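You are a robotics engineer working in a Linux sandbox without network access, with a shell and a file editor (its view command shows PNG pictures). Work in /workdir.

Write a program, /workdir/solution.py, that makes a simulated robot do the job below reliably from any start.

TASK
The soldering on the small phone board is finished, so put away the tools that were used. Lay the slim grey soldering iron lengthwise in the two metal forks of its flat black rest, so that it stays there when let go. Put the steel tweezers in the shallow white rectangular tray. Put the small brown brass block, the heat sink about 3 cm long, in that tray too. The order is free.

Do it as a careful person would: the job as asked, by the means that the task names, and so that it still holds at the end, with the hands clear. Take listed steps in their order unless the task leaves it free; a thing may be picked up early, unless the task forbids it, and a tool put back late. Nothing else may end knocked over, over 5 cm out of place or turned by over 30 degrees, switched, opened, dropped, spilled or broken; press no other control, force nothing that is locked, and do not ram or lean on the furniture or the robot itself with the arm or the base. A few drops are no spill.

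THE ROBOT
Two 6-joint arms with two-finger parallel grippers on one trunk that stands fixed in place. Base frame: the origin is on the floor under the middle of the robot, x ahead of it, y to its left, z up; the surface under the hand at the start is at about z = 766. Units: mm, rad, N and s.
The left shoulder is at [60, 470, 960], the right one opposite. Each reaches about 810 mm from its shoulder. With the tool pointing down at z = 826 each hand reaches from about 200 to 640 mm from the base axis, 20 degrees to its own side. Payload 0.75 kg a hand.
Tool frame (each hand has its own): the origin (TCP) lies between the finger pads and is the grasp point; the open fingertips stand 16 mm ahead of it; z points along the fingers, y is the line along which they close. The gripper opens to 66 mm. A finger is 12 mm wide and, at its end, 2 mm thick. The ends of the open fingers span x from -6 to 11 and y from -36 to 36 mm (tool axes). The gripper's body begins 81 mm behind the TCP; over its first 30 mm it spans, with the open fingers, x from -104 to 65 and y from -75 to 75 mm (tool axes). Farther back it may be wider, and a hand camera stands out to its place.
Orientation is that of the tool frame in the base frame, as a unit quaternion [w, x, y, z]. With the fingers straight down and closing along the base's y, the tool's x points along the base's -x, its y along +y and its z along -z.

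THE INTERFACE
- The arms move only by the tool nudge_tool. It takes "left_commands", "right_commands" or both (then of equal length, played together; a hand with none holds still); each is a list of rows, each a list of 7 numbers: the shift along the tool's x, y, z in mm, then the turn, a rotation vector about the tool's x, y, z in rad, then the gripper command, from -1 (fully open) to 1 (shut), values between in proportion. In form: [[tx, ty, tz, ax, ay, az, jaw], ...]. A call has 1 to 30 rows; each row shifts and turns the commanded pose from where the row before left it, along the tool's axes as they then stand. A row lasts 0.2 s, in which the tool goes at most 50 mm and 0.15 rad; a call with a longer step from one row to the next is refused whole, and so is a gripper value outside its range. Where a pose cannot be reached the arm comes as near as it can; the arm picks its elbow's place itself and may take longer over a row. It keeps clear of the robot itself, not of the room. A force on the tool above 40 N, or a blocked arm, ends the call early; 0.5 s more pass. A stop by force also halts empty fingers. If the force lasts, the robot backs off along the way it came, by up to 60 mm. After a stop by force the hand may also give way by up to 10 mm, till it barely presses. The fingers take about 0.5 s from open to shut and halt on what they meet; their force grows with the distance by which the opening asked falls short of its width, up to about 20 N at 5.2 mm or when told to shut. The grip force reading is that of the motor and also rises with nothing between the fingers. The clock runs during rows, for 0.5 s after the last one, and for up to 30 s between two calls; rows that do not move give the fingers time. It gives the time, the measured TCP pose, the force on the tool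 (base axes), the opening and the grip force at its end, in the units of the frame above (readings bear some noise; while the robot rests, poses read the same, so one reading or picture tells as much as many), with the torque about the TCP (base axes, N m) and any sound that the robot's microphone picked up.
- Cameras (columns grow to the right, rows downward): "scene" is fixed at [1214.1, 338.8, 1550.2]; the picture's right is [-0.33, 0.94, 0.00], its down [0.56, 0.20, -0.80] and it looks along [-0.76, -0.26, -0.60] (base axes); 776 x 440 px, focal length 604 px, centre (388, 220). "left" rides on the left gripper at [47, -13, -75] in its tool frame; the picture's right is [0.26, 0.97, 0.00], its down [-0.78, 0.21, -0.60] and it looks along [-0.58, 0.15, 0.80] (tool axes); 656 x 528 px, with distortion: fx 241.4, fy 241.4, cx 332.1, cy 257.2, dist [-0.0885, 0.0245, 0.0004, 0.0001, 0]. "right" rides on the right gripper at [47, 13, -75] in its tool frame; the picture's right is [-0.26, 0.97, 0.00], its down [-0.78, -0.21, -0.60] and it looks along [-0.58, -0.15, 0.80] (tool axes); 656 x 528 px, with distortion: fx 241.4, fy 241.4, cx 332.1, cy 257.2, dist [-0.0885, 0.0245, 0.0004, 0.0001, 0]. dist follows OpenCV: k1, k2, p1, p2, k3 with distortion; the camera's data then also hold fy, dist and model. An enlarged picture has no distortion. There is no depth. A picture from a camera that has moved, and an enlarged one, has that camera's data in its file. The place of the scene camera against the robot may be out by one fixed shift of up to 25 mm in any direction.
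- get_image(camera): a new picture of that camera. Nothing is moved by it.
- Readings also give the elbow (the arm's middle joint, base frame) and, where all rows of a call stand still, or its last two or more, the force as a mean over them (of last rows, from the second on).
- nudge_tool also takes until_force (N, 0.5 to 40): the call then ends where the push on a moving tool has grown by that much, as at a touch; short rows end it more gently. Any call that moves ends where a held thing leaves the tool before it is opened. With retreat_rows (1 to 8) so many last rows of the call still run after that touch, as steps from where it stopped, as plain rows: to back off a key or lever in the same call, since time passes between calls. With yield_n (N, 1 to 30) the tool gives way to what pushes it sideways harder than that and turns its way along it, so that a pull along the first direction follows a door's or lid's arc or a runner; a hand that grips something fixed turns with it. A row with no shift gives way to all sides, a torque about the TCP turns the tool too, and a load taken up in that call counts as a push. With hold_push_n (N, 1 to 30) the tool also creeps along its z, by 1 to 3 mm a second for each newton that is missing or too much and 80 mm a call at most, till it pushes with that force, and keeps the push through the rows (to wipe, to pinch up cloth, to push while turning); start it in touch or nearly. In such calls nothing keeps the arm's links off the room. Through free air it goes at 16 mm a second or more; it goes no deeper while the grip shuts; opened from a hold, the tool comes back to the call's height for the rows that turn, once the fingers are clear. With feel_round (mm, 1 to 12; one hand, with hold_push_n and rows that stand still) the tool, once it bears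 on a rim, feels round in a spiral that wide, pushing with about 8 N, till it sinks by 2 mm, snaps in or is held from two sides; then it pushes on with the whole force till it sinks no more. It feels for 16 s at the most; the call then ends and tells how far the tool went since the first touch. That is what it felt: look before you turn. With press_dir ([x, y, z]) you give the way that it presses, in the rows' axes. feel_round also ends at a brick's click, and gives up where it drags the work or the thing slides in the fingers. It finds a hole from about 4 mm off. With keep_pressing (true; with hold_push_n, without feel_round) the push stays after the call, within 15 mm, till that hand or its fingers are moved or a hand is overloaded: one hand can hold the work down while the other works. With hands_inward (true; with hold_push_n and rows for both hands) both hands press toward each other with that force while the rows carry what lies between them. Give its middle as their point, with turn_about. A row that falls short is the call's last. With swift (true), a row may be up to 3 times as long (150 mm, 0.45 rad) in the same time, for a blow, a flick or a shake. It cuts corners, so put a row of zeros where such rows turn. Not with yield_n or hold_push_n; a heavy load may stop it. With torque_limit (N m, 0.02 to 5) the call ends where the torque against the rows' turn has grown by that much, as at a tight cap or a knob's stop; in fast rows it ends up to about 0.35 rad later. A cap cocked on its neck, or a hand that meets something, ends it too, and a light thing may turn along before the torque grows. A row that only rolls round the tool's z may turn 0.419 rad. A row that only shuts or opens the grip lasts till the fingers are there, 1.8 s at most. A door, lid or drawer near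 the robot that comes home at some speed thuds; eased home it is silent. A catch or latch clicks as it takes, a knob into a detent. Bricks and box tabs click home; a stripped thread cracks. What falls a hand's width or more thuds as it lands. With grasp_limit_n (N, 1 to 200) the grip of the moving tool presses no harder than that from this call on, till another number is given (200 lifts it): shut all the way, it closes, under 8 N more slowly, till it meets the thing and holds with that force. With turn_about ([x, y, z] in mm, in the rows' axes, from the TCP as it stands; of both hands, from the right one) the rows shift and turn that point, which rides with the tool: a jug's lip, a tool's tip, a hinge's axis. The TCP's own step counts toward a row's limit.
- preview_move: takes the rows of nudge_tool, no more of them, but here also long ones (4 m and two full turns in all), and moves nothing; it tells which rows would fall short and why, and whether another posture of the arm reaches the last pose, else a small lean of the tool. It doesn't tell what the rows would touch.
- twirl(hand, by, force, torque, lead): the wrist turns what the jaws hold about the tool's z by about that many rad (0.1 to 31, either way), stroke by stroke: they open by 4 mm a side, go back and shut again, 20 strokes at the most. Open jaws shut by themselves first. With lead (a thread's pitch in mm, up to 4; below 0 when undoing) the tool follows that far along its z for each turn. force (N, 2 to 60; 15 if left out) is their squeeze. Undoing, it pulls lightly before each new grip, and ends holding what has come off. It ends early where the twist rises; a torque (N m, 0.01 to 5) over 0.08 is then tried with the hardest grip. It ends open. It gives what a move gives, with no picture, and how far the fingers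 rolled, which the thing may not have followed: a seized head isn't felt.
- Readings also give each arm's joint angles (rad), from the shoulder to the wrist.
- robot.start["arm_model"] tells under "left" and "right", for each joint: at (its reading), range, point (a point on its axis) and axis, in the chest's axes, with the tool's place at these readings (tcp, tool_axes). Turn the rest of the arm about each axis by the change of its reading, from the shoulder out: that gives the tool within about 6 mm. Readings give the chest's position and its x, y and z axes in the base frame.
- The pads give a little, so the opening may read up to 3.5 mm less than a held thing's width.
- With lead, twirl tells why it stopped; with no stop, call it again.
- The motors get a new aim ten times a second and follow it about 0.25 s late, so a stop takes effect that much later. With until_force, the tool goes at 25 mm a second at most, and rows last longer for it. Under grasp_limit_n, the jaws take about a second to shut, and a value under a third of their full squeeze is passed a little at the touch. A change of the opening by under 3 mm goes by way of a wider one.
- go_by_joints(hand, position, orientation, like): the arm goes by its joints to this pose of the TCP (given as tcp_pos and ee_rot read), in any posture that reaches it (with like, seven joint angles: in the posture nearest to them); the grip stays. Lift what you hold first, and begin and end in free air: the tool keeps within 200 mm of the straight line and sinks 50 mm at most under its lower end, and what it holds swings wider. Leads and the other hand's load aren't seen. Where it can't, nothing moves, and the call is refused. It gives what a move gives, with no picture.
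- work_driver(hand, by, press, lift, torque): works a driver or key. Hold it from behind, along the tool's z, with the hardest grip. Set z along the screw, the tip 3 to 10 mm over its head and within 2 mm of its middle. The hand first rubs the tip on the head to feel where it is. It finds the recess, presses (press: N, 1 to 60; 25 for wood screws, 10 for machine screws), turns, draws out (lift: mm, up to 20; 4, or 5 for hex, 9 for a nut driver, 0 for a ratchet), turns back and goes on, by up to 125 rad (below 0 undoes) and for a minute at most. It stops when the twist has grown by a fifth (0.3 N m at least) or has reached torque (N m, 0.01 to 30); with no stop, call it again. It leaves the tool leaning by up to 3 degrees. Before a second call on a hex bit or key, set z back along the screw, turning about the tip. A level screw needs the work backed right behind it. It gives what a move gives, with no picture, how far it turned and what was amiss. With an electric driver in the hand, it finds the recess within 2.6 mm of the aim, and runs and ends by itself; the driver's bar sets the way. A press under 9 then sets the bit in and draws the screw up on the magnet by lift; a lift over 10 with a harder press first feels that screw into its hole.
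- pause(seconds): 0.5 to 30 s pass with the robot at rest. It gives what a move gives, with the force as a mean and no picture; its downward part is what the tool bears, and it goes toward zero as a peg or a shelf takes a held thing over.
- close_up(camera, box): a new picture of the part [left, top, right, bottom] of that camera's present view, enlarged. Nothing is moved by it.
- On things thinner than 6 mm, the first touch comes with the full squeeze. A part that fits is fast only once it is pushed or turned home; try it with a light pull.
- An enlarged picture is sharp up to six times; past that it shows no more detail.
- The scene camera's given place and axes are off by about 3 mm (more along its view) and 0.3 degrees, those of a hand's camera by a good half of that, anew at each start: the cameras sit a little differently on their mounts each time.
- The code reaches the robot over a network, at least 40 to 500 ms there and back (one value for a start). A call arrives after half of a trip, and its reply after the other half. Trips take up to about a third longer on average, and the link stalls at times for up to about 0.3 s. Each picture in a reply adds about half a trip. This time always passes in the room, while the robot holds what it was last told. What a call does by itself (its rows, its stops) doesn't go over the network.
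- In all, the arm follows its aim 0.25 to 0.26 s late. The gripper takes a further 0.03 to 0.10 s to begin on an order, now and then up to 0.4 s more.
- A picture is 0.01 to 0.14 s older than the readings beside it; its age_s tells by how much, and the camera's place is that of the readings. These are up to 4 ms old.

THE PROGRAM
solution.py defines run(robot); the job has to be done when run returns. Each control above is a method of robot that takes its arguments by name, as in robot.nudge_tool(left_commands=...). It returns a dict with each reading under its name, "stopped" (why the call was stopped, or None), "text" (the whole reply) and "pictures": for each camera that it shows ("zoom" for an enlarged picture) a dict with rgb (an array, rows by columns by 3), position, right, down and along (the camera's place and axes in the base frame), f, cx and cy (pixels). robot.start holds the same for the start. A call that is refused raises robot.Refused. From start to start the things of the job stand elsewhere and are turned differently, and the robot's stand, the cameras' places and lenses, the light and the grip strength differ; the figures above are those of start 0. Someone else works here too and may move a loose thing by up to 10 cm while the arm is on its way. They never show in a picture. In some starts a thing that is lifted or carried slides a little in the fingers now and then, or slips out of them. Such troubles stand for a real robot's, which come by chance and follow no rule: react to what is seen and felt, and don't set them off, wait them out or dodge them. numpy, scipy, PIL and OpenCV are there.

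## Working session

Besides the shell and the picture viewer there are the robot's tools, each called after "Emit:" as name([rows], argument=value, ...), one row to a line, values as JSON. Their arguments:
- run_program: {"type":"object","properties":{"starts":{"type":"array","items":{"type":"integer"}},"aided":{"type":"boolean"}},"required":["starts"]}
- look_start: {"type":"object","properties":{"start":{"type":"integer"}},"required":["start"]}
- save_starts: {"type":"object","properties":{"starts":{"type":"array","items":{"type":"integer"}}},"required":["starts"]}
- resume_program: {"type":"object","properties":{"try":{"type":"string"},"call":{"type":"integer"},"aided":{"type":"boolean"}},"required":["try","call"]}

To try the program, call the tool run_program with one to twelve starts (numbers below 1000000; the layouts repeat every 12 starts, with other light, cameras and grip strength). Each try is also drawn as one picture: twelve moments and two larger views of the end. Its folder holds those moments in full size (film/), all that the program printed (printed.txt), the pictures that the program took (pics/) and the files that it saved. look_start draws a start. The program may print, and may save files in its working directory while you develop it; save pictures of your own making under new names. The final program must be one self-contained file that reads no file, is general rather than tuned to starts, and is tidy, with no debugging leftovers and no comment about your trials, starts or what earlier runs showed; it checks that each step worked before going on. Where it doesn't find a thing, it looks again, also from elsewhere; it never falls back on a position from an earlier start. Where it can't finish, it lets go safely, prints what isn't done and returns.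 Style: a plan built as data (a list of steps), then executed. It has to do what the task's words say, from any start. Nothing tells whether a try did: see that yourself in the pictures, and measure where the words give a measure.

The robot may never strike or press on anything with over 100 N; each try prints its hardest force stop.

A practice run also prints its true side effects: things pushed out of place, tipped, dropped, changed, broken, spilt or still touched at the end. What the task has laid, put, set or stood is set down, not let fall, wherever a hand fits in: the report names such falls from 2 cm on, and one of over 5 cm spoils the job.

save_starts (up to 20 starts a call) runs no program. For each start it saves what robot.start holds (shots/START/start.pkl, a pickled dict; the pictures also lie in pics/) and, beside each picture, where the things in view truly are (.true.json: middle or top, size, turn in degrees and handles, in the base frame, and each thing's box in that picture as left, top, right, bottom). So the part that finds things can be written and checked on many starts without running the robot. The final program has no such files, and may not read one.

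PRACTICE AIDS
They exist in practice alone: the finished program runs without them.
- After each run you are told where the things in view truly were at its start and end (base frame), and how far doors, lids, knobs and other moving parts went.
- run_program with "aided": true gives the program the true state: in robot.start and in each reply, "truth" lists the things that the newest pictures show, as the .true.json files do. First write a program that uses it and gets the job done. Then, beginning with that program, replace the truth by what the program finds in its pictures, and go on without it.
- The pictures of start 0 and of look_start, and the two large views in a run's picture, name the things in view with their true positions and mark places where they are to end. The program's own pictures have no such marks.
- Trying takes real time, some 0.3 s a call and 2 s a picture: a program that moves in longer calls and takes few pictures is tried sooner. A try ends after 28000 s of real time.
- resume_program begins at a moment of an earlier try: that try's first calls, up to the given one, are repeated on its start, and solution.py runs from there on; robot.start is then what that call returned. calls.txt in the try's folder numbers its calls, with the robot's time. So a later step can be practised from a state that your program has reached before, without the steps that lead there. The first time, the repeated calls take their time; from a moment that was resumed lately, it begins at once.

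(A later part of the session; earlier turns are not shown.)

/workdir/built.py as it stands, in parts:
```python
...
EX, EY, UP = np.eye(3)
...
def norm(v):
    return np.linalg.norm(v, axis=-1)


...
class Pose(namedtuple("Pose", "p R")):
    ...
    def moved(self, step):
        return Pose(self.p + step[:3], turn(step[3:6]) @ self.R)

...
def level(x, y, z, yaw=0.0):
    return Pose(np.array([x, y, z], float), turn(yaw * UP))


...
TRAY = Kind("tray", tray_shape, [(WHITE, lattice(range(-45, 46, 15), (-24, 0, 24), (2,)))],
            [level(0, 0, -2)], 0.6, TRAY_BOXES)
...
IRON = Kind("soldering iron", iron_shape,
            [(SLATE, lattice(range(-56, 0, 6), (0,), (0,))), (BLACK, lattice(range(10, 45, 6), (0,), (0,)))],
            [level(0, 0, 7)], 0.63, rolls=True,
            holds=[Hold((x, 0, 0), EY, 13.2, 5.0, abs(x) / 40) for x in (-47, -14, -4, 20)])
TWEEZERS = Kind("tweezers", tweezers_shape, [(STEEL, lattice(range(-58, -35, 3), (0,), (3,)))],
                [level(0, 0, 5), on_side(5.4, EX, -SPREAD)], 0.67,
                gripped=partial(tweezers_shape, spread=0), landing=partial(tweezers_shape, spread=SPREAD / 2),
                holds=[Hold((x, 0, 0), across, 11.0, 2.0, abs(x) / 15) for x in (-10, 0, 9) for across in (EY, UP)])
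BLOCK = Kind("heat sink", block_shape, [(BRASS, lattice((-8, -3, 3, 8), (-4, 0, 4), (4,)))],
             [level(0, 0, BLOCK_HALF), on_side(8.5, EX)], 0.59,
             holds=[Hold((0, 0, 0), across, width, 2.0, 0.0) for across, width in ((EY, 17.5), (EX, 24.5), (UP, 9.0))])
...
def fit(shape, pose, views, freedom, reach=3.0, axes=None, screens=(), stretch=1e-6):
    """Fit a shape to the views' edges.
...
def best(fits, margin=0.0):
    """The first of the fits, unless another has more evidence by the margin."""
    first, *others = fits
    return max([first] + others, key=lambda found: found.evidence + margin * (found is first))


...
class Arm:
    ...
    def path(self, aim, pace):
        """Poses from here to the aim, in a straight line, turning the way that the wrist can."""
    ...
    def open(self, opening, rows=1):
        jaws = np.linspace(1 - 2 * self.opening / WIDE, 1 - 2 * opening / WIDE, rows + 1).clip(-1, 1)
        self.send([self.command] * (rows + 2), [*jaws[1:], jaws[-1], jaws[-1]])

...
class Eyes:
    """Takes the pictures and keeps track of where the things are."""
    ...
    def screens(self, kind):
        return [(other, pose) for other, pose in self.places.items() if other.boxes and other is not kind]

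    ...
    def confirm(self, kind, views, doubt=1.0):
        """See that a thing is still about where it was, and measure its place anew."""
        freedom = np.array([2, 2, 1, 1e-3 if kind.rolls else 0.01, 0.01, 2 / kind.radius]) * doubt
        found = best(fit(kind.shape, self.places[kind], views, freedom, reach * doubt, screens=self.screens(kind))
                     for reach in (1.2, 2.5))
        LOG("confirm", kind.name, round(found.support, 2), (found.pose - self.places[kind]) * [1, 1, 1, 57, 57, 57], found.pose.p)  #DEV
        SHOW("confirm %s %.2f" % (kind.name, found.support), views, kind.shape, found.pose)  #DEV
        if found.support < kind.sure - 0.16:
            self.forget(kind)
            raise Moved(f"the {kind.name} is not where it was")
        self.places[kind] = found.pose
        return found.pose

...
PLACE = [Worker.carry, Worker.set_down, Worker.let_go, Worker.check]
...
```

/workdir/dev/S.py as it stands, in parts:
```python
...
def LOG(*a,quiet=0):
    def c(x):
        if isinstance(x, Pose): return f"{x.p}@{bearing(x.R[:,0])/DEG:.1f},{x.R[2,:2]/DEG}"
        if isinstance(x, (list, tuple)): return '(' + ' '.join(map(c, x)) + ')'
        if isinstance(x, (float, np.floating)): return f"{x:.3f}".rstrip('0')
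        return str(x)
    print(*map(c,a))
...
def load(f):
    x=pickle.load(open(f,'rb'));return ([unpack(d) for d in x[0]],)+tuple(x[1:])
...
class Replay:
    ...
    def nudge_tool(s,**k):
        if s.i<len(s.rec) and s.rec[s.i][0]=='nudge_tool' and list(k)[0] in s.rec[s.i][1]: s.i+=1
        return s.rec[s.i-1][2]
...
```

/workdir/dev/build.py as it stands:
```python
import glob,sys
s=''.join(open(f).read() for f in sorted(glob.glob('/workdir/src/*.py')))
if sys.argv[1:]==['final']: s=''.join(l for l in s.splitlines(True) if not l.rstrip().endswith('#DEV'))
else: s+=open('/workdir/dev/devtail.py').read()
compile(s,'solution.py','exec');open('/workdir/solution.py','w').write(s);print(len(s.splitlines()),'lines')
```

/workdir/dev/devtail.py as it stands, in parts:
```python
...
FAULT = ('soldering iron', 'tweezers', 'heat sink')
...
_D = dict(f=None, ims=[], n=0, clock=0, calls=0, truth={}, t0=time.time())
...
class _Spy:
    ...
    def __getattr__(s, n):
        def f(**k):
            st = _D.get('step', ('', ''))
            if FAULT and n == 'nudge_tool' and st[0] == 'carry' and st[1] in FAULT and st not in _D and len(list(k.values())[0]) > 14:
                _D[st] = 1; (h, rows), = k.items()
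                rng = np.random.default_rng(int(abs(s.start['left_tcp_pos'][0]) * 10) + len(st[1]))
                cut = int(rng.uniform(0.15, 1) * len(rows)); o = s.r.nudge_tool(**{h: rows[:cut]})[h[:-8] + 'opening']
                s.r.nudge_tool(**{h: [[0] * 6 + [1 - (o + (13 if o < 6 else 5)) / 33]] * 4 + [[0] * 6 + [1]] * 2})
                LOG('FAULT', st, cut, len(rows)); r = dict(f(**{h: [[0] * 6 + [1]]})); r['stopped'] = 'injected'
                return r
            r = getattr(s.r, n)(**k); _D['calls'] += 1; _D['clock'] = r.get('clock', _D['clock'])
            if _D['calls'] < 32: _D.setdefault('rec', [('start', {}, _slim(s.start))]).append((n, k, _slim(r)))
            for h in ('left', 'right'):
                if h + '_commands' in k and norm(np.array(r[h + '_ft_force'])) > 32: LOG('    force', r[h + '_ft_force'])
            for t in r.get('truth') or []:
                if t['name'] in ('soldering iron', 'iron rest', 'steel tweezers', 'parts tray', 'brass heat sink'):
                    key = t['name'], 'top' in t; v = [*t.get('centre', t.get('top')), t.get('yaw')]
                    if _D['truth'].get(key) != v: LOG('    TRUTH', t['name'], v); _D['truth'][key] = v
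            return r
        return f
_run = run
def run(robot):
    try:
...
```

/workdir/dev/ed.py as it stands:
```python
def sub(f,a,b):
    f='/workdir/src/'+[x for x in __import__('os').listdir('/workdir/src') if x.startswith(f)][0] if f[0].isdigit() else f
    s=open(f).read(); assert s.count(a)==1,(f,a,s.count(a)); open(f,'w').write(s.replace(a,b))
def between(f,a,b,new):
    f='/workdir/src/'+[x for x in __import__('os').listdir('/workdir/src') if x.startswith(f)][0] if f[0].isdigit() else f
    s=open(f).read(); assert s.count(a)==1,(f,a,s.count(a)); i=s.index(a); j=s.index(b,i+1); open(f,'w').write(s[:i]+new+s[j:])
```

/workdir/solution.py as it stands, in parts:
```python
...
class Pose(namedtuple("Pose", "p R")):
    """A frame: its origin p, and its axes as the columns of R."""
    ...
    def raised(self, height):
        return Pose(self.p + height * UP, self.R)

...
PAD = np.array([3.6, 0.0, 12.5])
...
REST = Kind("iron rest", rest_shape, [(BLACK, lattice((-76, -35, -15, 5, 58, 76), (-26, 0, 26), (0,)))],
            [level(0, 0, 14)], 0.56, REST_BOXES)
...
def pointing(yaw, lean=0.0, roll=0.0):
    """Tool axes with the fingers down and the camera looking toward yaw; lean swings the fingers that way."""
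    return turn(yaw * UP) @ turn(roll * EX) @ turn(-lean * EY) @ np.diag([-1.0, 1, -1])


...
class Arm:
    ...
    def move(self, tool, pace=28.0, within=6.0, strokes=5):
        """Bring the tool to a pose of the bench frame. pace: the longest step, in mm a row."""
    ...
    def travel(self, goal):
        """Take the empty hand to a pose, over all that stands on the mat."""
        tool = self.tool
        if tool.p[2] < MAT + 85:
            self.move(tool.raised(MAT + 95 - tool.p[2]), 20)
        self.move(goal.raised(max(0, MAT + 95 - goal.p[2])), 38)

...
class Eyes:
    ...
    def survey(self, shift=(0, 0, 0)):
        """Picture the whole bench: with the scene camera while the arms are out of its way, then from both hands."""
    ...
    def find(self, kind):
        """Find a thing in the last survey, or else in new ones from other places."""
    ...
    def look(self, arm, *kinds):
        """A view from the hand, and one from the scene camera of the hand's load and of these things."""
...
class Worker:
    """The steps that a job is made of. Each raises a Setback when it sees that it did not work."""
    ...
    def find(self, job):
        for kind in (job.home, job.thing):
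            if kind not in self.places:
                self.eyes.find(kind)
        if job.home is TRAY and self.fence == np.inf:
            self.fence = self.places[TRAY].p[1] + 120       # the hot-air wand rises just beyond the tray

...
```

```bash
cd /workdir; for s in 82 84 85; do echo == $s; grep -v "locate\|survey \|rough\|TRUTH iron\|TRUTH sold" runs/014_start$s/log.txt | awk '/ grasp (left|right)/{g=$0} /TRUTH (steel|brass)/{t[$4]=$0} {b[NR%5]=$0} /SETBACK.*go down/{print g; print t["steel"]; print t["brass"]; for(i=NR-4;i<=NR;i++) print b[i%5]}' | cut -c1-170; done; ls runs/014_start83/film; python3 - <<'E'
import cv2,glob,numpy as np
ims=[]
for s in (82,83,84,85):
    f=sorted(glob.glob(f'/workdir/runs/014_start{s}/pics/*zoom*.png'))[-1]
    ims.append(cv2.resize(cv2.imread(f),(582,330)))
cv2.imwrite('/workdir/view/a.png',np.vstack([np.hstack(ims[:2]),np.hstack(ims[2:])]))
E
```

```text
== 82
171 330s grasp left ((-10 0 0) [0. 1. 0.] 11. 2. 0.667) 6.885 [420.86 146.8  793.75] yaw -110 z [ 0. -0. -1.] span 497 q [-0.67  0.9   1.22 -0.08  1.01  1.3 ]
141 285s     TRUTH steel tweezers (445. 144. 781. 160.)
1 2s     TRUTH brass heat sink (538. 67. 774. -105.)
191 383s confirm tweezers 0.8 [-0.01 -0.08 -0.04  0.1   0.03 -0.01] [418.8  140.73 780.99]
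192 386s   stroke left 6 [-1  1 -1 -1 -1 -1] [ 1.  12.2 -0.5  1.6 -0.5  3.2] miss [-0.85  1.65 -5.97]
193 388s   stroke left 6 [1 1 0 0 0 1] [-0.8  9.   1.8  1.7  0.2 -0.3] miss [-1.75  1.25 -4.97]
194 390s   stroke left 5 [-1  1  1  0  0  0] [-0.2  9.6  2.7 -0.8 -7.  -0.9] miss [-0.95  0.55 -5.47]
194 390s SETBACK the fingers do not go down round it
== 84
169 340s grasp left ((0 0 0) [0. 1. 0.] 17.5 2. 0.) 14.192 [578.49  95.39 790.82] yaw -21 z [ 0.47 -0.18 -0.87] span 568 q [-0.64  1.22  0.71  0.17  0.78 -0.37]
139 297s     TRUTH steel tweezers (463. 224. 775. -151.)
1 3s     TRUTH brass heat sink (596. 88. 774. -32.)
189 400s confirm heat sink 0.72 [-0.14 -0.07 -0.18 -0.1   0.04 -0.14] [581.43  94.33 774.64]
190 403s   stroke left 7 [ 1  1  1 -1 -1  1] [-0.6  8.1 -6.8  0.5  1.1  2.5] miss [ 0.08 -0.46 -2.87]
191 405s   stroke left 4 [-1  1 -1  0  0  0] [ 0.7  8.   0.6 -2.6 -3.1  6.8] miss [-0.82  0.64 -5.27]
192 407s   stroke left 5 [ 1  1  0 -1 -1  1] [ 0.6  7.9  0.4 -7.4  0.1  7.3] miss [-1.62  0.44 -5.47]
192 407s SETBACK the fingers do not go down round it
== 85
174 382s grasp left ((-10 0 0) [0. 1. 0.] 11. 2. 0.667) 7.417 [418.77 166.52 799.01] yaw -82 z [ 0.  0. -1.] span 468 q [-0.66  0.81  1.38 -0.    0.95  0.76]
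139 324s     TRUTH steel tweezers (433. 176. 786. -174.)
1 2s     TRUTH brass heat sink (597. 118. 774. -75.)
196 450s confirm tweezers 0.7 [-0.07 -0.05 -0.11 -0.02 -0.02  0.  ] [419.53 160.39 785.46]
197 454s   stroke left 7 [-1  1  1  0 -1  0] [-1.1 11.4 -3.2 -0.6  0.8  2.6] miss [-1.    0.02 -4.54]
198 456s   stroke left 5 [-1  1 -1  0  0  0] [ 0.1 11.4 -1.6 -0.4  3.3  3.6] miss [-1.5   1.12 -4.94]
199 458s   stroke left 5 [ 0  1 -1  0  1  1] [ 0.5  8.7  3.2 -0.7 -2.8  4.2] miss [-1.5   1.32 -4.84]
199 458s SETBACK the fingers do not go down round it
236 519s grasp left ((9 0 0) [0. 1. 0.] 11. 2. 0.6) 7.837 [421.26 148.81 800.77] yaw -82 z [ 0.01 -0.09 -1.  ] span 469 q [-0.67  0.81  1.37 -0.08  0.89  0.81]
139 324s     TRUTH steel tweezers (433. 176. 786. -174.)
1 2s     TRUTH brass heat sink (597. 118. 774. -75.)
259 570s confirm tweezers 0.74 [-0.1  -0.04 -0.16 -0.   -0.03 -0.02] [419.43 160.34 785.35]
260 574s   stroke left 8 [ 0  1  1  0 -1  1] [-1.3 11.4 -1.8  5.3  0.6 -9. ] miss [-0.9   0.94 -5.05]
261 576s   stroke left 5 [-1  1 -1  1  0 -1] [-0.4 11.1  0.6 -0.9 -2.7  7.1] miss [-1.3   0.64 -5.45]
262 578s   stroke left 5 [ 0  1  0  0 -1  1] [-0.2 10.5  1.2 -0.4 -1.  -0.3] miss [-1.6   1.04 -5.35]
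262 578s SETBACK the fingers do not go down round it
291 625s grasp left ((0 0 0) [0. 1. 0.] 11. 2. 0.) 8.331 [419.99 157.76 800.25] yaw -82 z [ 0.01 -0.09 -1.  ] span 462 q [-0.65  0.79  1.41 -0.08  0.88  0.82]
341 739s     TRUTH steel tweezers (462. 221. 783. -153.)
1 2s     TRUTH brass heat sink (597. 118. 774. -75.)
340 736s   stroke left 5 [-1  1 -1  1  0  0] [-1.3 13.3 -2.1  2.  -0.1 -4.6] miss [-1.35  0.42 -5.74]
341 739s     TRUTH steel tweezers (462. 221. 783. -153.)
341 739s   stroke left 6 [-1  1 -1  0  0 -1] [-0.2 13.3  1.9 -1.2  0.3  1.4] miss [-2.65  1.22 -6.74]
341 739s at berth [ 2.92 -1.37  6.7  -0.01 -0.01  0.  ]
341 739s SETBACK it does not go down into the tray
437 928s grasp left ((0 0 0) [0. 1. 0.] 17.5 2. 0.) 12.952 [588.97 106.25 789.84] yaw -63 z [ 0.22 -0.45 -0.87] span 557 q [-0.48  1.16  0.81 -0.43  0.77  0.87]
434 924s     TRUTH steel tweezers (460. 225. 775. -149.)
1 2s     TRUTH brass heat sink (597. 118. 774. -75.)
458 966s confirm heat sink 0.62 [ 0.22  0.01  0.6  -0.06  0.01  0.54] [590.49 103.5  773.98]
459 969s   stroke left 5 [-1  1 -1  0 -1 -1] [-2.   9.9  2.2  1.1 -1.4  6. ] miss [-2.43  0.1  -7.09]
460 971s   stroke left 6 [-1  1  1  0  0  1] [ 2.4 10.2 -3.  -1.1  1.5  2.2] miss [-0.23  1.6  -5.49]
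461 973s   stroke left 5 [ 1  1 -1  0  0  0] [ 1.2  6.3  5.5 -1.6  0.4 -3.5] miss [-2.03  1.7  -5.89]
461 973s SETBACK the fingers do not go down round it
00_0s.png
01_17s.png
02_77s.png
03_96s.png
04_123s.png
05_151s.png
06_213s.png
07_257s.png
08_326s.png
09_388s.png
10_508s.png
11_571s.png
```

View /workdir/view/a.png

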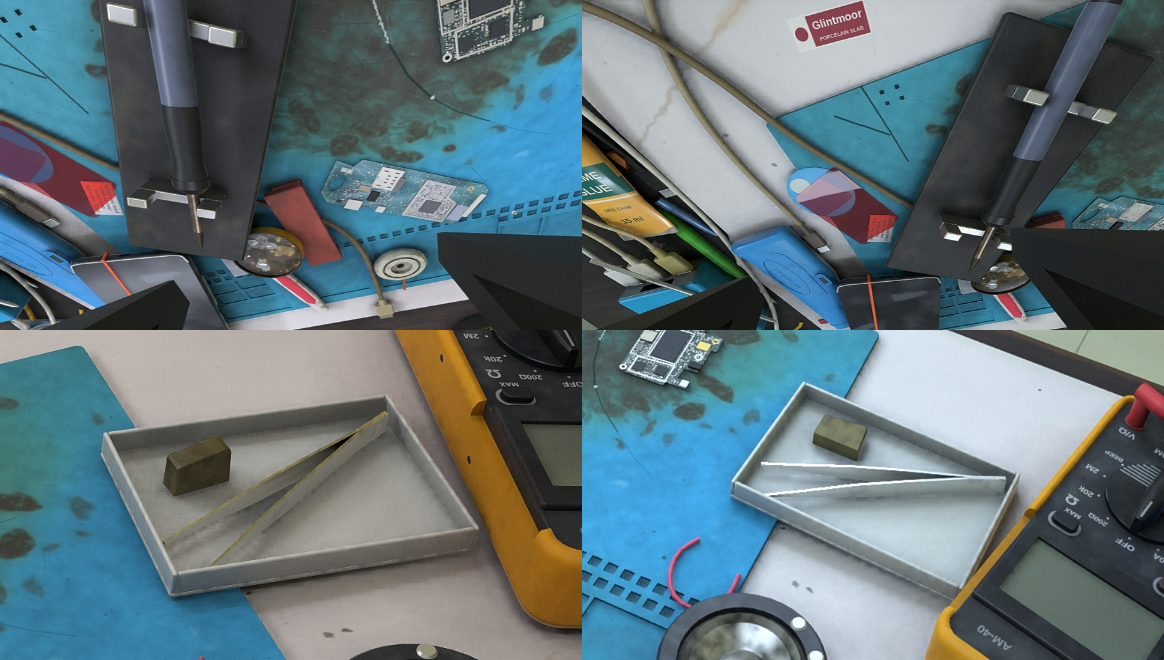

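```bash
cd /workdir && python3 - <<'E'
import re,glob,numpy as np
np.set_printoptions(suppress=True,precision=0,linewidth=200)
L0=np.array([(-3, -28, -2, -4, -13, -4), (3, 15, 14, 4, -2, 4)],float)
for f in sorted(glob.glob('runs/01[34]_*/log.txt')):
    L=L0.copy();out=[]
    for l in open(f):
        m=re.search(r'^(\d+) (\d+)s +stroke left \d+ \[(.*?)\] \[(.*?)\]',l)
        if m:
            w=np.array(m[3].split(),float);s=np.array(m[4].split(),float)
            L=np.clip(L+.8*s*(w==[[-1],[1]]),L0-16,L0+16)
        if ('at grasp' in l or 'at berth' in l or 'go down' in l): out.append(f"{l.split()[1]}:{L[0,1]:.0f}/{L[1,1]:.0f}"+('!' if 'go down' in l else ''))
    print(f[5:16],*out[2:])
E
grep "stroke left\|TRUTH brass" runs/014_start84/log.txt | awk '$1>=172 && $1<=192' | cut -c1-120
```

```text
013_start38 176s:-20/4 207s:-36/13 248s:-40/5 275s:-35/14
013_start43 180s:-13/13 217s:-32/13 295s:-20/6 346s:-32/19
013_start76 171s:-17/12 208s:-30/13 246s:-36/5 282s:-34/13
013_start77 227s:-24/9 266s:-32/17 311s:-32/5 361s:-35/12
013_start78 222s:-21/6 271s:-35/9 414s:-28/5 466s:-35/12
013_start79 187s:-24/8 235s:-34/16 282s:-44/6 328s:-32/12
013_start80 178s:-19/13 213s:-38/12 312s:-16/7 350s:-34/11
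013_start81 183s:-24/11 227s:-34/9 256s:-35/2 296s:-31/10
014_start82 224s:-12/11 266s:-16/11 390s:-12/31! 476s:-12/31 516s:-12/31 553s:-13/31
014_start83 286s:-18/1 352s:-26/6 492s:-42/-1
014_start84 225s:-19/7 274s:-19/11 407s:-12/31! 484s:-12/31 619s:-12/31 660s:-12/31
014_start85 250s:-14/3 299s:-16/10 458s:-12/31! 578s:-12/31! 681s:-12/31 739s:-12/31 739s:-12/31! 874s:-12/31 922s:-12/31 973s:-12/31! 1060s:-12/31 1183s:-12/31 1231s:-12/31
172 378s   stroke left 3 [-1  1 -1 -1  1  0] [-5.3  7.1 -6.8 -3.7  0.8  3.2] miss [-1.7  -3.76 -2.19]
174 382s   stroke left 6 [-1  1  1  1 -1 -1] [-2.1  3.3  2.8 -6.8 -5.3  2.9] miss [-1.63 -1.86 -2.94]
175 383s   stroke left 3 [-1  1  1 -1 -1  0] [-2.3  3.3 -7.2  6.3  6.2 -4.1] miss [ 0.07 -0.56  0.16]
178 386s   stroke left 7 [-1  1  1  1 -1 -1] [ -1.5  10.6 -10.9  -2.5   2.1  -0.6] miss [ 0.02 -1.61 -3.12]
179 388s   stroke left 3 [-1  1 -1 -1  1  0] [ 1.2  9.  -5.5 -0.4  2.1  0.4] miss [ 0.22  0.79 -4.02]
180 390s   stroke left 3 [ 1  1 -1  0  1  0] [ 0.1  7.6  0.4  1.9  0.4 -2.3] miss [-0.88  1.09 -5.12]
181 392s   stroke left 4 [0 1 0 0 0 0] [-0.4  7.2 -0.   3.5 -0.4 -3.7] miss [-0.68  0.79 -4.62]
184 395s   stroke left 8 [ 0  1  1  1 -1 -1] [-0.4  6.8 -5.4  5.2  0.3 -7.3] miss [ 0.58  0.16 -2.34]
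185 396s   stroke left 3 [ 0  1 -1  1  0 -1] [-0.4  5.2 -3.1 -0.8  6.9  4.5] miss [-1.12  0.56 -2.84]
186 398s   stroke left 4 [ 0  1 -1  0  1  1] [-0.7  4.3 -1.6 -1.8  2.8 -1.7] miss [-1.02 -0.04 -2.54]
187 400s   stroke left 3 [-1  1 -1  0  1  0] [ 1.3  4.3  2.7 -2.9 -1.8  2.3] miss [-0.72  1.06 -3.74]
190 403s   stroke left 7 [ 1  1  1 -1 -1  1] [-0.6  8.1 -6.8  0.5  1.1  2.5] miss [ 0.08 -0.46 -2.87]
191 405s   stroke left 4 [-1  1 -1  0  0  0] [ 0.7  8.   0.6 -2.6 -3.1  6.8] miss [-0.82  0.64 -5.27]
192 407s   stroke left 5 [ 1  1  0 -1 -1  1] [ 0.6  7.9  0.4 -7.4  0.1  7.3] miss [-1.62  0.44 -5.47]
```

```bash
cd /workdir && python3 dev/build.py final && cat >> solution.py <<'E'


def run(robot):
    np.set_printoptions(suppress=True, precision=1)
    w = Worker(robot); w.eyes.survey(); w.eyes.find(REST)
    arm = w.arms[1]; rest = w.places[REST]
    tool = rest @ Pose(np.array([-56, -16, 27.0]) - pointing(np.pi / 2) @ PAD, pointing(np.pi / 2))
    arm.travel(tool.raised(60)); arm.open(22)
    for h in (30, 12, 0):
        w.eyes.look(arm, REST); arm.move(tool.raised(h), 6, 1.5)
    r = robot.nudge_tool(right_commands=[[0] * 6 + [1]] * 5, grasp_limit_n=1); print('shut', r['right_opening'], r['right_tcp_pos'])
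    r = robot.nudge_tool(right_commands=[[0, 0, -4, 0, 0, 0, 1]] * 25); print('STOPPED', r['stopped'], r['right_opening'], r['right_tcp_pos']); print(r['text'][r['text'].find('chest axes'):])
    r = robot.nudge_tool(right_commands=[[0, 0, 0, 0, 0, 0, 0]] * 3, grasp_limit_n=200); print(r['right_tcp_pos'])
    r = robot.nudge_tool(right_commands=[[0, 0, -20, 0, 0, 0, 0]] * 6); print(r['right_tcp_pos'])
    p = robot.preview_move(right_commands=[[0, 0, 0, 0, 0, 0, 0]]); print({k: v for k, v in p.items()})
    for k in range(2):
        r = robot.go_by_joints(hand='right', position=r['right_tcp_pos'], orientation=r['right_ee_rot'], like=r['right_joint angles'])
        print(r['clock'], r['right_tcp_pos'], r['right_joint angles'], r['text'][r['text'].find('chest axes'):])
E
```

```text
1455 lines
```

Emit:
run_program(starts=[76], aided=true)

```text
start 76: the program ran to its end; ended at 92 s after 44 calls; force stops 0; side effects: none; picture: runs/015_start76/film.png
truly, at the start (base frame, mm): soldering iron middle [362.0, -36.0, 776.0], turned -27.0 degrees; iron rest top [446.0, -51.0, 803.0], turned 150.0 degrees; steel tweezers middle [411.0, 148.0, 775.0], turned 173.0 degrees; parts tray top [460.0, 220.0, 770.0], turned -92.0 degrees; brass heat sink middle [592.0, 126.0, 774.0], turned 161.0 degrees; hot air wand middle [382.0, 381.0, 902.0], turned -96.0 degrees; iron rest middle [458.0, -58.0, 800.0], turned -119.0 degrees; red test plug middle [381.0, 332.0, 811.0], turned -99.0 degrees; sim holder middle [400.0, 74.0, 772.0], turned -83.0 degrees; dirty usb cable middle [454.0, -117.0, 771.0]; round opening pick middle [445.0, -150.0, 770.0], turned -90.0 degrees; shield can middle [424.0, 66.0, 772.0], turned -83.0 degrees; black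 test plug middle [371.0, 342.0, 805.0], turned -99.0 degrees; red backing film middle [465.0, -140.0, 770.0], turned -90.0 degrees; phone main board middle [422.0, 82.0, 771.0], turned -83.0 degrees; beige usb cable middle [365.0, -142.0, 706.0]
truly, at the end (base frame, mm): soldering iron middle [362.0, -36.0, 776.0], turned -27.0 degrees; iron rest top [442.0, -58.0, 802.0], turned 150.0 degrees; steel tweezers middle [411.0, 148.0, 775.0], turned 173.0 degrees; parts tray top [460.0, 220.0, 770.0], turned -92.0 degrees; brass heat sink middle [592.0, 126.0, 774.0], turned 161.0 degrees; iron rest middle [454.0, -64.0, 799.0], turned -119.0 degrees; dirty usb cable middle [454.0, -117.0, 771.0]; round opening pick middle [445.0, -150.0, 770.0], turned -90.0 degrees; red backing film middle [465.0, -140.0, 770.0], turned -90.0 degrees; shield can middle [424.0, 66.0, 772.0], turned -83.0 degrees; sim holder middle [400.0, 74.0, 772.0], turned -83.0 degrees; phone main board middle [422.0, 83.0, 771.0], turned -83.0 degrees; soldering mat middle [514.0, 22.0, 768.0], turned -83.0 degrees; red rubbing stone middle [543.0, -19.0, 776.0], turned -82.0 degrees; brown usb-c plug middle [495.0, -168.0, 769.0], turned -76.0 degrees; flux tin middle [563.0, -55.0, 783.0], turned -111.0 degrees
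truly, parts that move: iron temperature knob turns from -120 (shut) to 120 (open) degrees: 0 at the start, 0 to 0 on the way, 0 at the end; meter range dial turns from -120 (shut) to 120 (open) degrees: -0 at the start, -0 to -0 on the way, -0 at the end; tweezer leaf turns from 0 (shut) to 10 (open) degrees: -0 at the start, -0 to -0 on the way, -0 at the end; meter max button slides from 0 (shut) to 2 (open) mm: -0 at the start, -0 to -0 on the way, -0 at the end; uv torch button slides from 0 (shut) to 2 (open) mm: -0 at the start, -0 to -0 on the way, -0 at the end
centre': [362.0, -36.0, 776.0], 'size': [18.0, 191.0, 17.0], 'yaw': -27.0, 'tilt': 28, 'foot_top_z': [759.0, 793.0]}, {'name': 'iron rest', 'top': [442.0, -58.0, 802.0], 'size': [200.0, 22.0], 'yaw': 150.0}, {'name': 'steel tweezers', 'centre': [411.0, 148.0, 775.0], 'size': [12.0, 120.0, 10.0], 'yaw': 173.0, 'tilt': 0, 'foot_top_z': [769.0, 780.0]}, {'name': 'parts tray', 'top': [460.0, 220.0, 770.0], 'size': [110.0, 70.0], 'yaw': -92.0}, {'name': 'brass heat sink', 'centre': [592.0, 126.0, 774.0], 'size': [27.0, 21.0, 9.0], 'yaw': 161.0, 'tilt': 0, 'foot_top_z': [770.0, 779.0]}, {'name': 'iron rest', 'centre': [454.0, -64.0, 799.0], 'size': [70.0, 170.0, 43.0], 'yaw': -119.0, 'tilt': 6, 'foot_top_z': [768.0, 831.0]}, {'name': 'dirty usb cable', 'centre': [454.0, -117.0, 771.0], 'corners': [[662.0, 20.0, 770.0], [662.0, 20.0, 770.0], [316.0, -227.0, 769.0], [371.0, -295.0, 763.0]], 'top_z': 774.0}, {'name': 'round opening pick', 'centre': [445.0, -150.0, 770.0], 'size': [38.0, 43.0, 1.0], 'yaw': -90.0, 'tilt': 0, 'foot_top_z': [770.0, 770.0]}, {'name': 'red backing film', 'centre': [465.0, -140.0, 770.0], 'size': [57.0, 76.0, 0.0], 'yaw': -90.0, 'tilt': 1, 'foot_top_z': [770.0, 771.0]}, {'name': 'shield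 can', 'centre': [424.0, 66.0, 772.0], 'size': [8.0, 8.0, 2.0], 'yaw': -83.0, 'tilt': 0, 'foot_top_z': [771.0, 773.0]}, {'name': 'sim holder', 'centre': [400.0, 74.0, 772.0], 'size': [16.0, 14.0, 2.0], 'yaw': -83.0, 'tilt': 0, 'foot_top_z': [771.0, 773.0]}, {'name': 'phone main board', 'centre': [422.0, 83.0, 771.0], 'size': [45.0, 61.0, 3.0], 'yaw': -83.0, 'tilt': 0, 'foot_top_z': [770.0, 772.0]}, {'name': 'soldering mat', 'centre': [514.0, 22.0, 768.0], 'size': [341.0, 286.0, 4.0], 'yaw': -83.0, 'tilt': 0, 'foot_top_z': [766.0, 770.0]}, {'name': 'red rubbing stone', 'centre': [543.0, -19.0, 776.0], 'size': [24.0, 79.0, 12.0], 'yaw': -82.0, 'tilt': 0, 'foot_top_z': [770.0, 782.0]}, {'name': 'brown usb-c plug', 'centre': [495.0, -168.0, 769.0], 'size': [10.0, 6.0, 17.0], 'yaw': -76.0, 'tilt': 90, 'foot_top_z': [766.0, 772.0]}, {'name': 'flux tin', 'centre': [563.0, -55.0, 783.0], 'size': [46.0, 46.0, 12.0], 'yaw': -111.0, 'tilt': 1, 'foot_top_z': [776.0, 789.0]}], 'pictures': {}}
91.6 [390.7, -52.2, 936.5] [0.911, 0.667, 0.0, 0.979, -0.026, 1.491, -0.148] chest axes: [[1.0, 0.0, 0.0], [0.0, 1.0, 0.0], [0.0, 0.0, 1.0]]
92.4 [390.0, -53.2, 931.0] [0.911, 0.675, 0.0, 0.984, -0.026, 1.489, -0.148] chest axes: [[1.0, 0.0, 0.0], [0.0, 1.0, 0.0], [0.0, 0.0, 1.0]]
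```

```bash
cd /workdir && cut -c1-900 runs/015_start76/printed.txt | head -12
```

```text
shut 6.0 [400.9, -41.7, 821.6]
STOPPED stopped in row 11 (right hand): the held thing left the tool; the commanded pose is now the measured one 0.0 [396.4, -46.1, 841.0]
chest axes: [[1.0, 0.0, 0.0], [0.0, 1.0, 0.0], [0.0, 0.0, 1.0]]
stopped in row 11 (right hand): the held thing left the tool; the commanded pose is now the measured one
[396.4, -46.4, 840.9]
[390.8, -52.4, 939.3]
{'stopped': None, 'text': 'every row is in reach', 'every row is in reach': '', 'truth': [{'name': 'soldering iron', 'centre': [362.0, -36.0, 776.0], 'size': [18.0, 191.0, 17.0], 'yaw': -27.0, 'tilt': 28, 'foot_top_z': [759.0, 793.0]}, {'name': 'iron rest', 'top': [442.0, -58.0, 802.0], 'size': [200.0, 22.0], 'yaw': 150.0}, {'name': 'steel tweezers', 'centre': [411.0, 148.0, 775.0], 'size': [12.0, 120.0, 10.0], 'yaw': 173.0, 'tilt': 0, 'foot_top_z': [769.0, 780.0]}, {'name': 'parts tray', 'top': [460.0, 220.0, 770.0], 'size': [110.0, 70.0], 'yaw': -92.0}, {'name': 'brass heat sink', 'centre': [592.0, 126.0, 774.0], 'size': [27.0, 21.0, 9.0], 'yaw': 161.0, 'tilt': 0, 'foot_top_z': [770.0, 779.0]}, {'name': 'iron rest', 'centre': [454.0, -64.0, 799.0], 'size': [70.0, 170.0, 43.0], 'yaw': -119.0, 'tilt': 6, 'foot_top_z': [768.0, 831.0]}, {'name': 'dirty usb cable', 'centre': [454.0, -117.0,
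91.6 [390.7, -52.2, 936.5] [0.911, 0.667, 0.0, 0.979, -0.026, 1.491, -0.148] chest axes: [[1.0, 0.0, 0.0], [0.0, 1.0, 0.0], [0.0, 0.0, 1.0]]
92.4 [390.0, -53.2, 931.0] [0.911, 0.675, 0.0, 0.984, -0.026, 1.489, -0.148] chest axes: [[1.0, 0.0, 0.0], [0.0, 1.0, 0.0], [0.0, 0.0, 1.0]]
```

```bash
cd /workdir && cat > dev/t41.py <<'E'
import S
from S import *
rng=np.random.default_rng(1)
S.LOG=lambda *a,**k:None
eyes=Eyes.__new__(Eyes)
K={'solder':IRON,'iron_r':REST,'tweeze':TWEEZERS,'tray_0':TRAY,'heat_s':BLOCK}
for a in sys.argv[1:]:
    kind=K[a];C=Counter();bad=[]
    for d in sorted(glob.glob('runs/013_*')):
        X=[load(f) for f in sorted(glob.glob(d+f'/confirm_{a}_*.pkl'))[:3]]
        if float(X[0][1].split()[-1])<.5: continue
        for t in range(12):
            r=rng.uniform(2,30);b=rng.uniform(0,7) if t%3 else rng.choice([0,np.pi])+rng.normal()*.05
            true=Pose(*X[2][2]);eyes.scene=X[0][0][1]
            eyes.places={kind:Pose(*X[0][2])@level(r*np.cos(b),r*np.sin(b),0,rng.normal()*.1*(t%2))};eyes.lost={};sup=[]
            try:
                for views,_,_ in X: p=eyes.confirm(kind,views); sup.append(round(fit(kind.shape,p,views,[1e-3]*6,.5).support,2))
            except Moved: C['moved']+=1; continue
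            e=norm(p(np.outer((-1,1),EX)*kind.radius)-true(np.outer((-1,1),EX)*kind.radius)).max()
            C['ok' if e<3 else 'WRONG']+=1
            if e>=3: bad.append((round(float(e)),float(min(sup))))
    print(a,dict(C),bad)
E
(OMP_NUM_THREADS=1 python3 dev/t41.py solder iron_r heat_s > /tmp/t.txt & OMP_NUM_THREADS=1 python3 dev/t41.py tweeze tray_0 > /tmp/i.txt; wait); cat /tmp/t.txt /tmp/i.txt
```

```text
solder {'WRONG': 9, 'moved': 74, 'ok': 13} [(14, 0.48), (15, 0.54), (13, 0.51), (9, 0.54), (9, 0.54), (4, 0.49), (6, 0.54), (12, 0.47), (10, 0.55)]
iron_r {'moved': 71, 'ok': 21, 'WRONG': 4} [(11, 0.41), (7, 0.41), (7, 0.41), (6, 0.4)]
heat_s {'moved': 58, 'ok': 14} []
tweeze {'ok': 25, 'moved': 61, 'WRONG': 10} [(6, 0.63), (27, 0.56), (27, 0.55), (7, 0.53), (6, 0.69), (9, 0.54), (7, 0.66), (3, 0.54), (9, 0.66), (3, 0.6)]
tray_0 {'WRONG': 27, 'moved': 49, 'ok': 20} [(20, 0.47), (17, 0.54), (18, 0.53), (9, 0.56), (11, 0.58), (11, 0.58), (3, 0.74), (10, 0.58), (10, 0.46), (7, 0.51), (10, 0.56), (18, 0.5), (15, 0.5), (16, 0.51), (16, 0.52), (9, 0.51), (13, 0.54), (13, 0.54), (14, 0.54), (25, 0.49), (13, 0.5), (13, 0.56), (27, 0.49), (27, 0.48), (19, 0.57), (19, 0.57), (19, 0.47)]
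```

```bash
cd /workdir/dev && cat > e54.py <<'E'
from ed import *
between('60','''        freedom = np.array([2, 2, 1, 1e-3 if kind.rolls else 0.01''','''        LOG("confirm"''','''        def fitted(pose, reach):
            return fit(kind.shape, pose, views, freedom, reach, screens=self.screens(kind))

        place = self.places[kind]
        freedom = np.array([2, 2, 1, 1e-3 if kind.rolls else 0.01, 0.01, 2 / kind.radius]) * doubt
        found = best(fitted(place, reach * doubt) for reach in (1.2, 2.5))
        shifts = [length * axis for length in (-24, -18, -12, -6, 6, 12, 18, 24) for axis in (EX, EY)]
        found = best([found] + [fitted(found.pose @ level(*shift), 2.5) for shift in shifts], 5 + found.evidence / 12)
''')
sub('60','''        """See that a thing is still about where it was, and measure its place anew."""
''','''        """See that a thing is still about where it was, and not just in line with that; measure its place anew."""
''')
sub('60','if found.support < kind.sure - 0.16:','if found.support < kind.sure - 0.14 or norm(found.pose.p - place.p) > 6 * doubt:')
E
python3 e54.py; cd ..; cat > dev/t42.py <<'E'
import S
from S import *
# confirm on all saved views from the saved pose: no false alarms?
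S.LOG=lambda *a,**k:None
eyes=Eyes.__new__(Eyes)
K={'solder':IRON,'iron_r':REST,'tweeze':TWEEZERS,'tray_0':TRAY,'heat_s':BLOCK}
H={'solder':'iron_r','tweeze':'tray_0','heat_s':'tray_0'}
n=0;t=time.time()
for f in sorted(sum([glob.glob(f'runs/{a}*/confirm_*.pkl') for a in sys.argv[1:]],[])):
    a=f[-14:-8];kind=K[a];views,text,pose=load(f);pose=Pose(*pose)
    if float(text.split()[-1])<.45: continue
    eyes.places={kind:pose};eyes.lost={};n+=1
    if a in H and os.path.exists(f.replace(a,H[a])): eyes.places[K[H[a]]]=Pose(*load(f.replace(a,H[a]))[2])
    try:
        p=eyes.confirm(kind,views)
        if norm(p.p-pose.p)>1.5: print(f,text,len(views),'shift',p.p-pose.p)
    except Moved: print(f,text,len(views),'MOVED')
print(n,time.time()-t)
E
(OMP_NUM_THREADS=1 python3 dev/t41.py solder iron_r tweeze tray_0 > /tmp/t.txt & OMP_NUM_THREADS=1 python3 dev/t42.py 013 009 > /tmp/i.txt; wait); cat /tmp/t.txt /tmp/i.txt
```

```text
solder {'moved': 86, 'ok': 9, 'WRONG': 1} [(3, 0.49)]
iron_r {'moved': 81, 'ok': 15} []
tweeze {'moved': 82, 'ok': 14} []
tray_0 {'ok': 6, 'moved': 90} []
runs/009_start32/confirm_tray_0_106.pkl confirm tray 0.76 2 shift [ 0.7  -0.08  1.71]
runs/009_start34/confirm_tray_0_102.pkl confirm tray 0.75 2 shift [ 0.68 -0.31  1.97]
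runs/009_start34/confirm_tweeze_067.pkl confirm tweezers 0.78 2 shift [0.23 1.59 0.23]
runs/013_start43/confirm_tweeze_112.pkl confirm tweezers 0.67 2 shift [-1.05  2.05  0.96]
runs/013_start43/confirm_tweeze_184.pkl confirm tweezers 0.77 1 shift [-2.15  4.23 -0.17]
runs/013_start76/confirm_tweeze_072.pkl confirm tweezers 0.76 2 shift [0.23 1.62 0.27]
runs/013_start76/confirm_tweeze_078.pkl confirm tweezers 0.75 2 shift [0.23 1.57 0.27]
runs/013_start76/confirm_tweeze_105.pkl confirm tweezers 0.75 2 shift [-0.75  1.34  0.28]
runs/013_start78/confirm_tweeze_074.pkl confirm tweezers 0.79 2 shift [0.24 1.89 0.23]
runs/013_start78/confirm_tweeze_079.pkl confirm tweezers 0.75 2 shift [0.26 2.15 0.47]
runs/013_start78/confirm_tweeze_082.pkl confirm tweezers 0.77 2 shift [0.23 2.   0.4 ]
runs/013_start79/confirm_tweeze_064.pkl confirm tweezers 0.80 2 shift [0.23 1.62 0.24]
runs/013_start79/confirm_tweeze_069.pkl confirm tweezers 0.75 2 shift [0.28 2.09 0.31]
449 458.72271037101746
```

```bash
cd /workdir/dev && python3 - <<'E'
from ed import *
f='/workdir/dev/devtail.py'
sub(f,"r = dict(f(**{h: [[0] * 6 + [1]]})); r['stopped']","r = dict(f(**{h: [[0] * 6 + [1]]})); a = h[:-8]; s.r.go_by_joints(hand=a[:-1], position=r[a + 'tcp_pos'], orientation=r[a + 'ee_rot'], like=r[a + 'joint angles']); r['stopped']")
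sub(f,"_run = run\n","""_carry = Worker.carry
def carry(self, job):
    if FAULT and ('carry', job.thing.name) in _D and job not in _D and job.thing is not BLOCK:
        _D[job] = 1; self.places[job.home] = self.places[job.home].moved(np.array([-12, -30, 0, 0, 0, 0.])); LOG('FAULT belief')
    _carry(self, job)
PLACE[0] = carry
_run = run
""")
E
cd ..; python3 dev/build.py; rm -rf runs/005_* runs/006_* runs/007_* runs/008_*
```

```text
1559 lines
```

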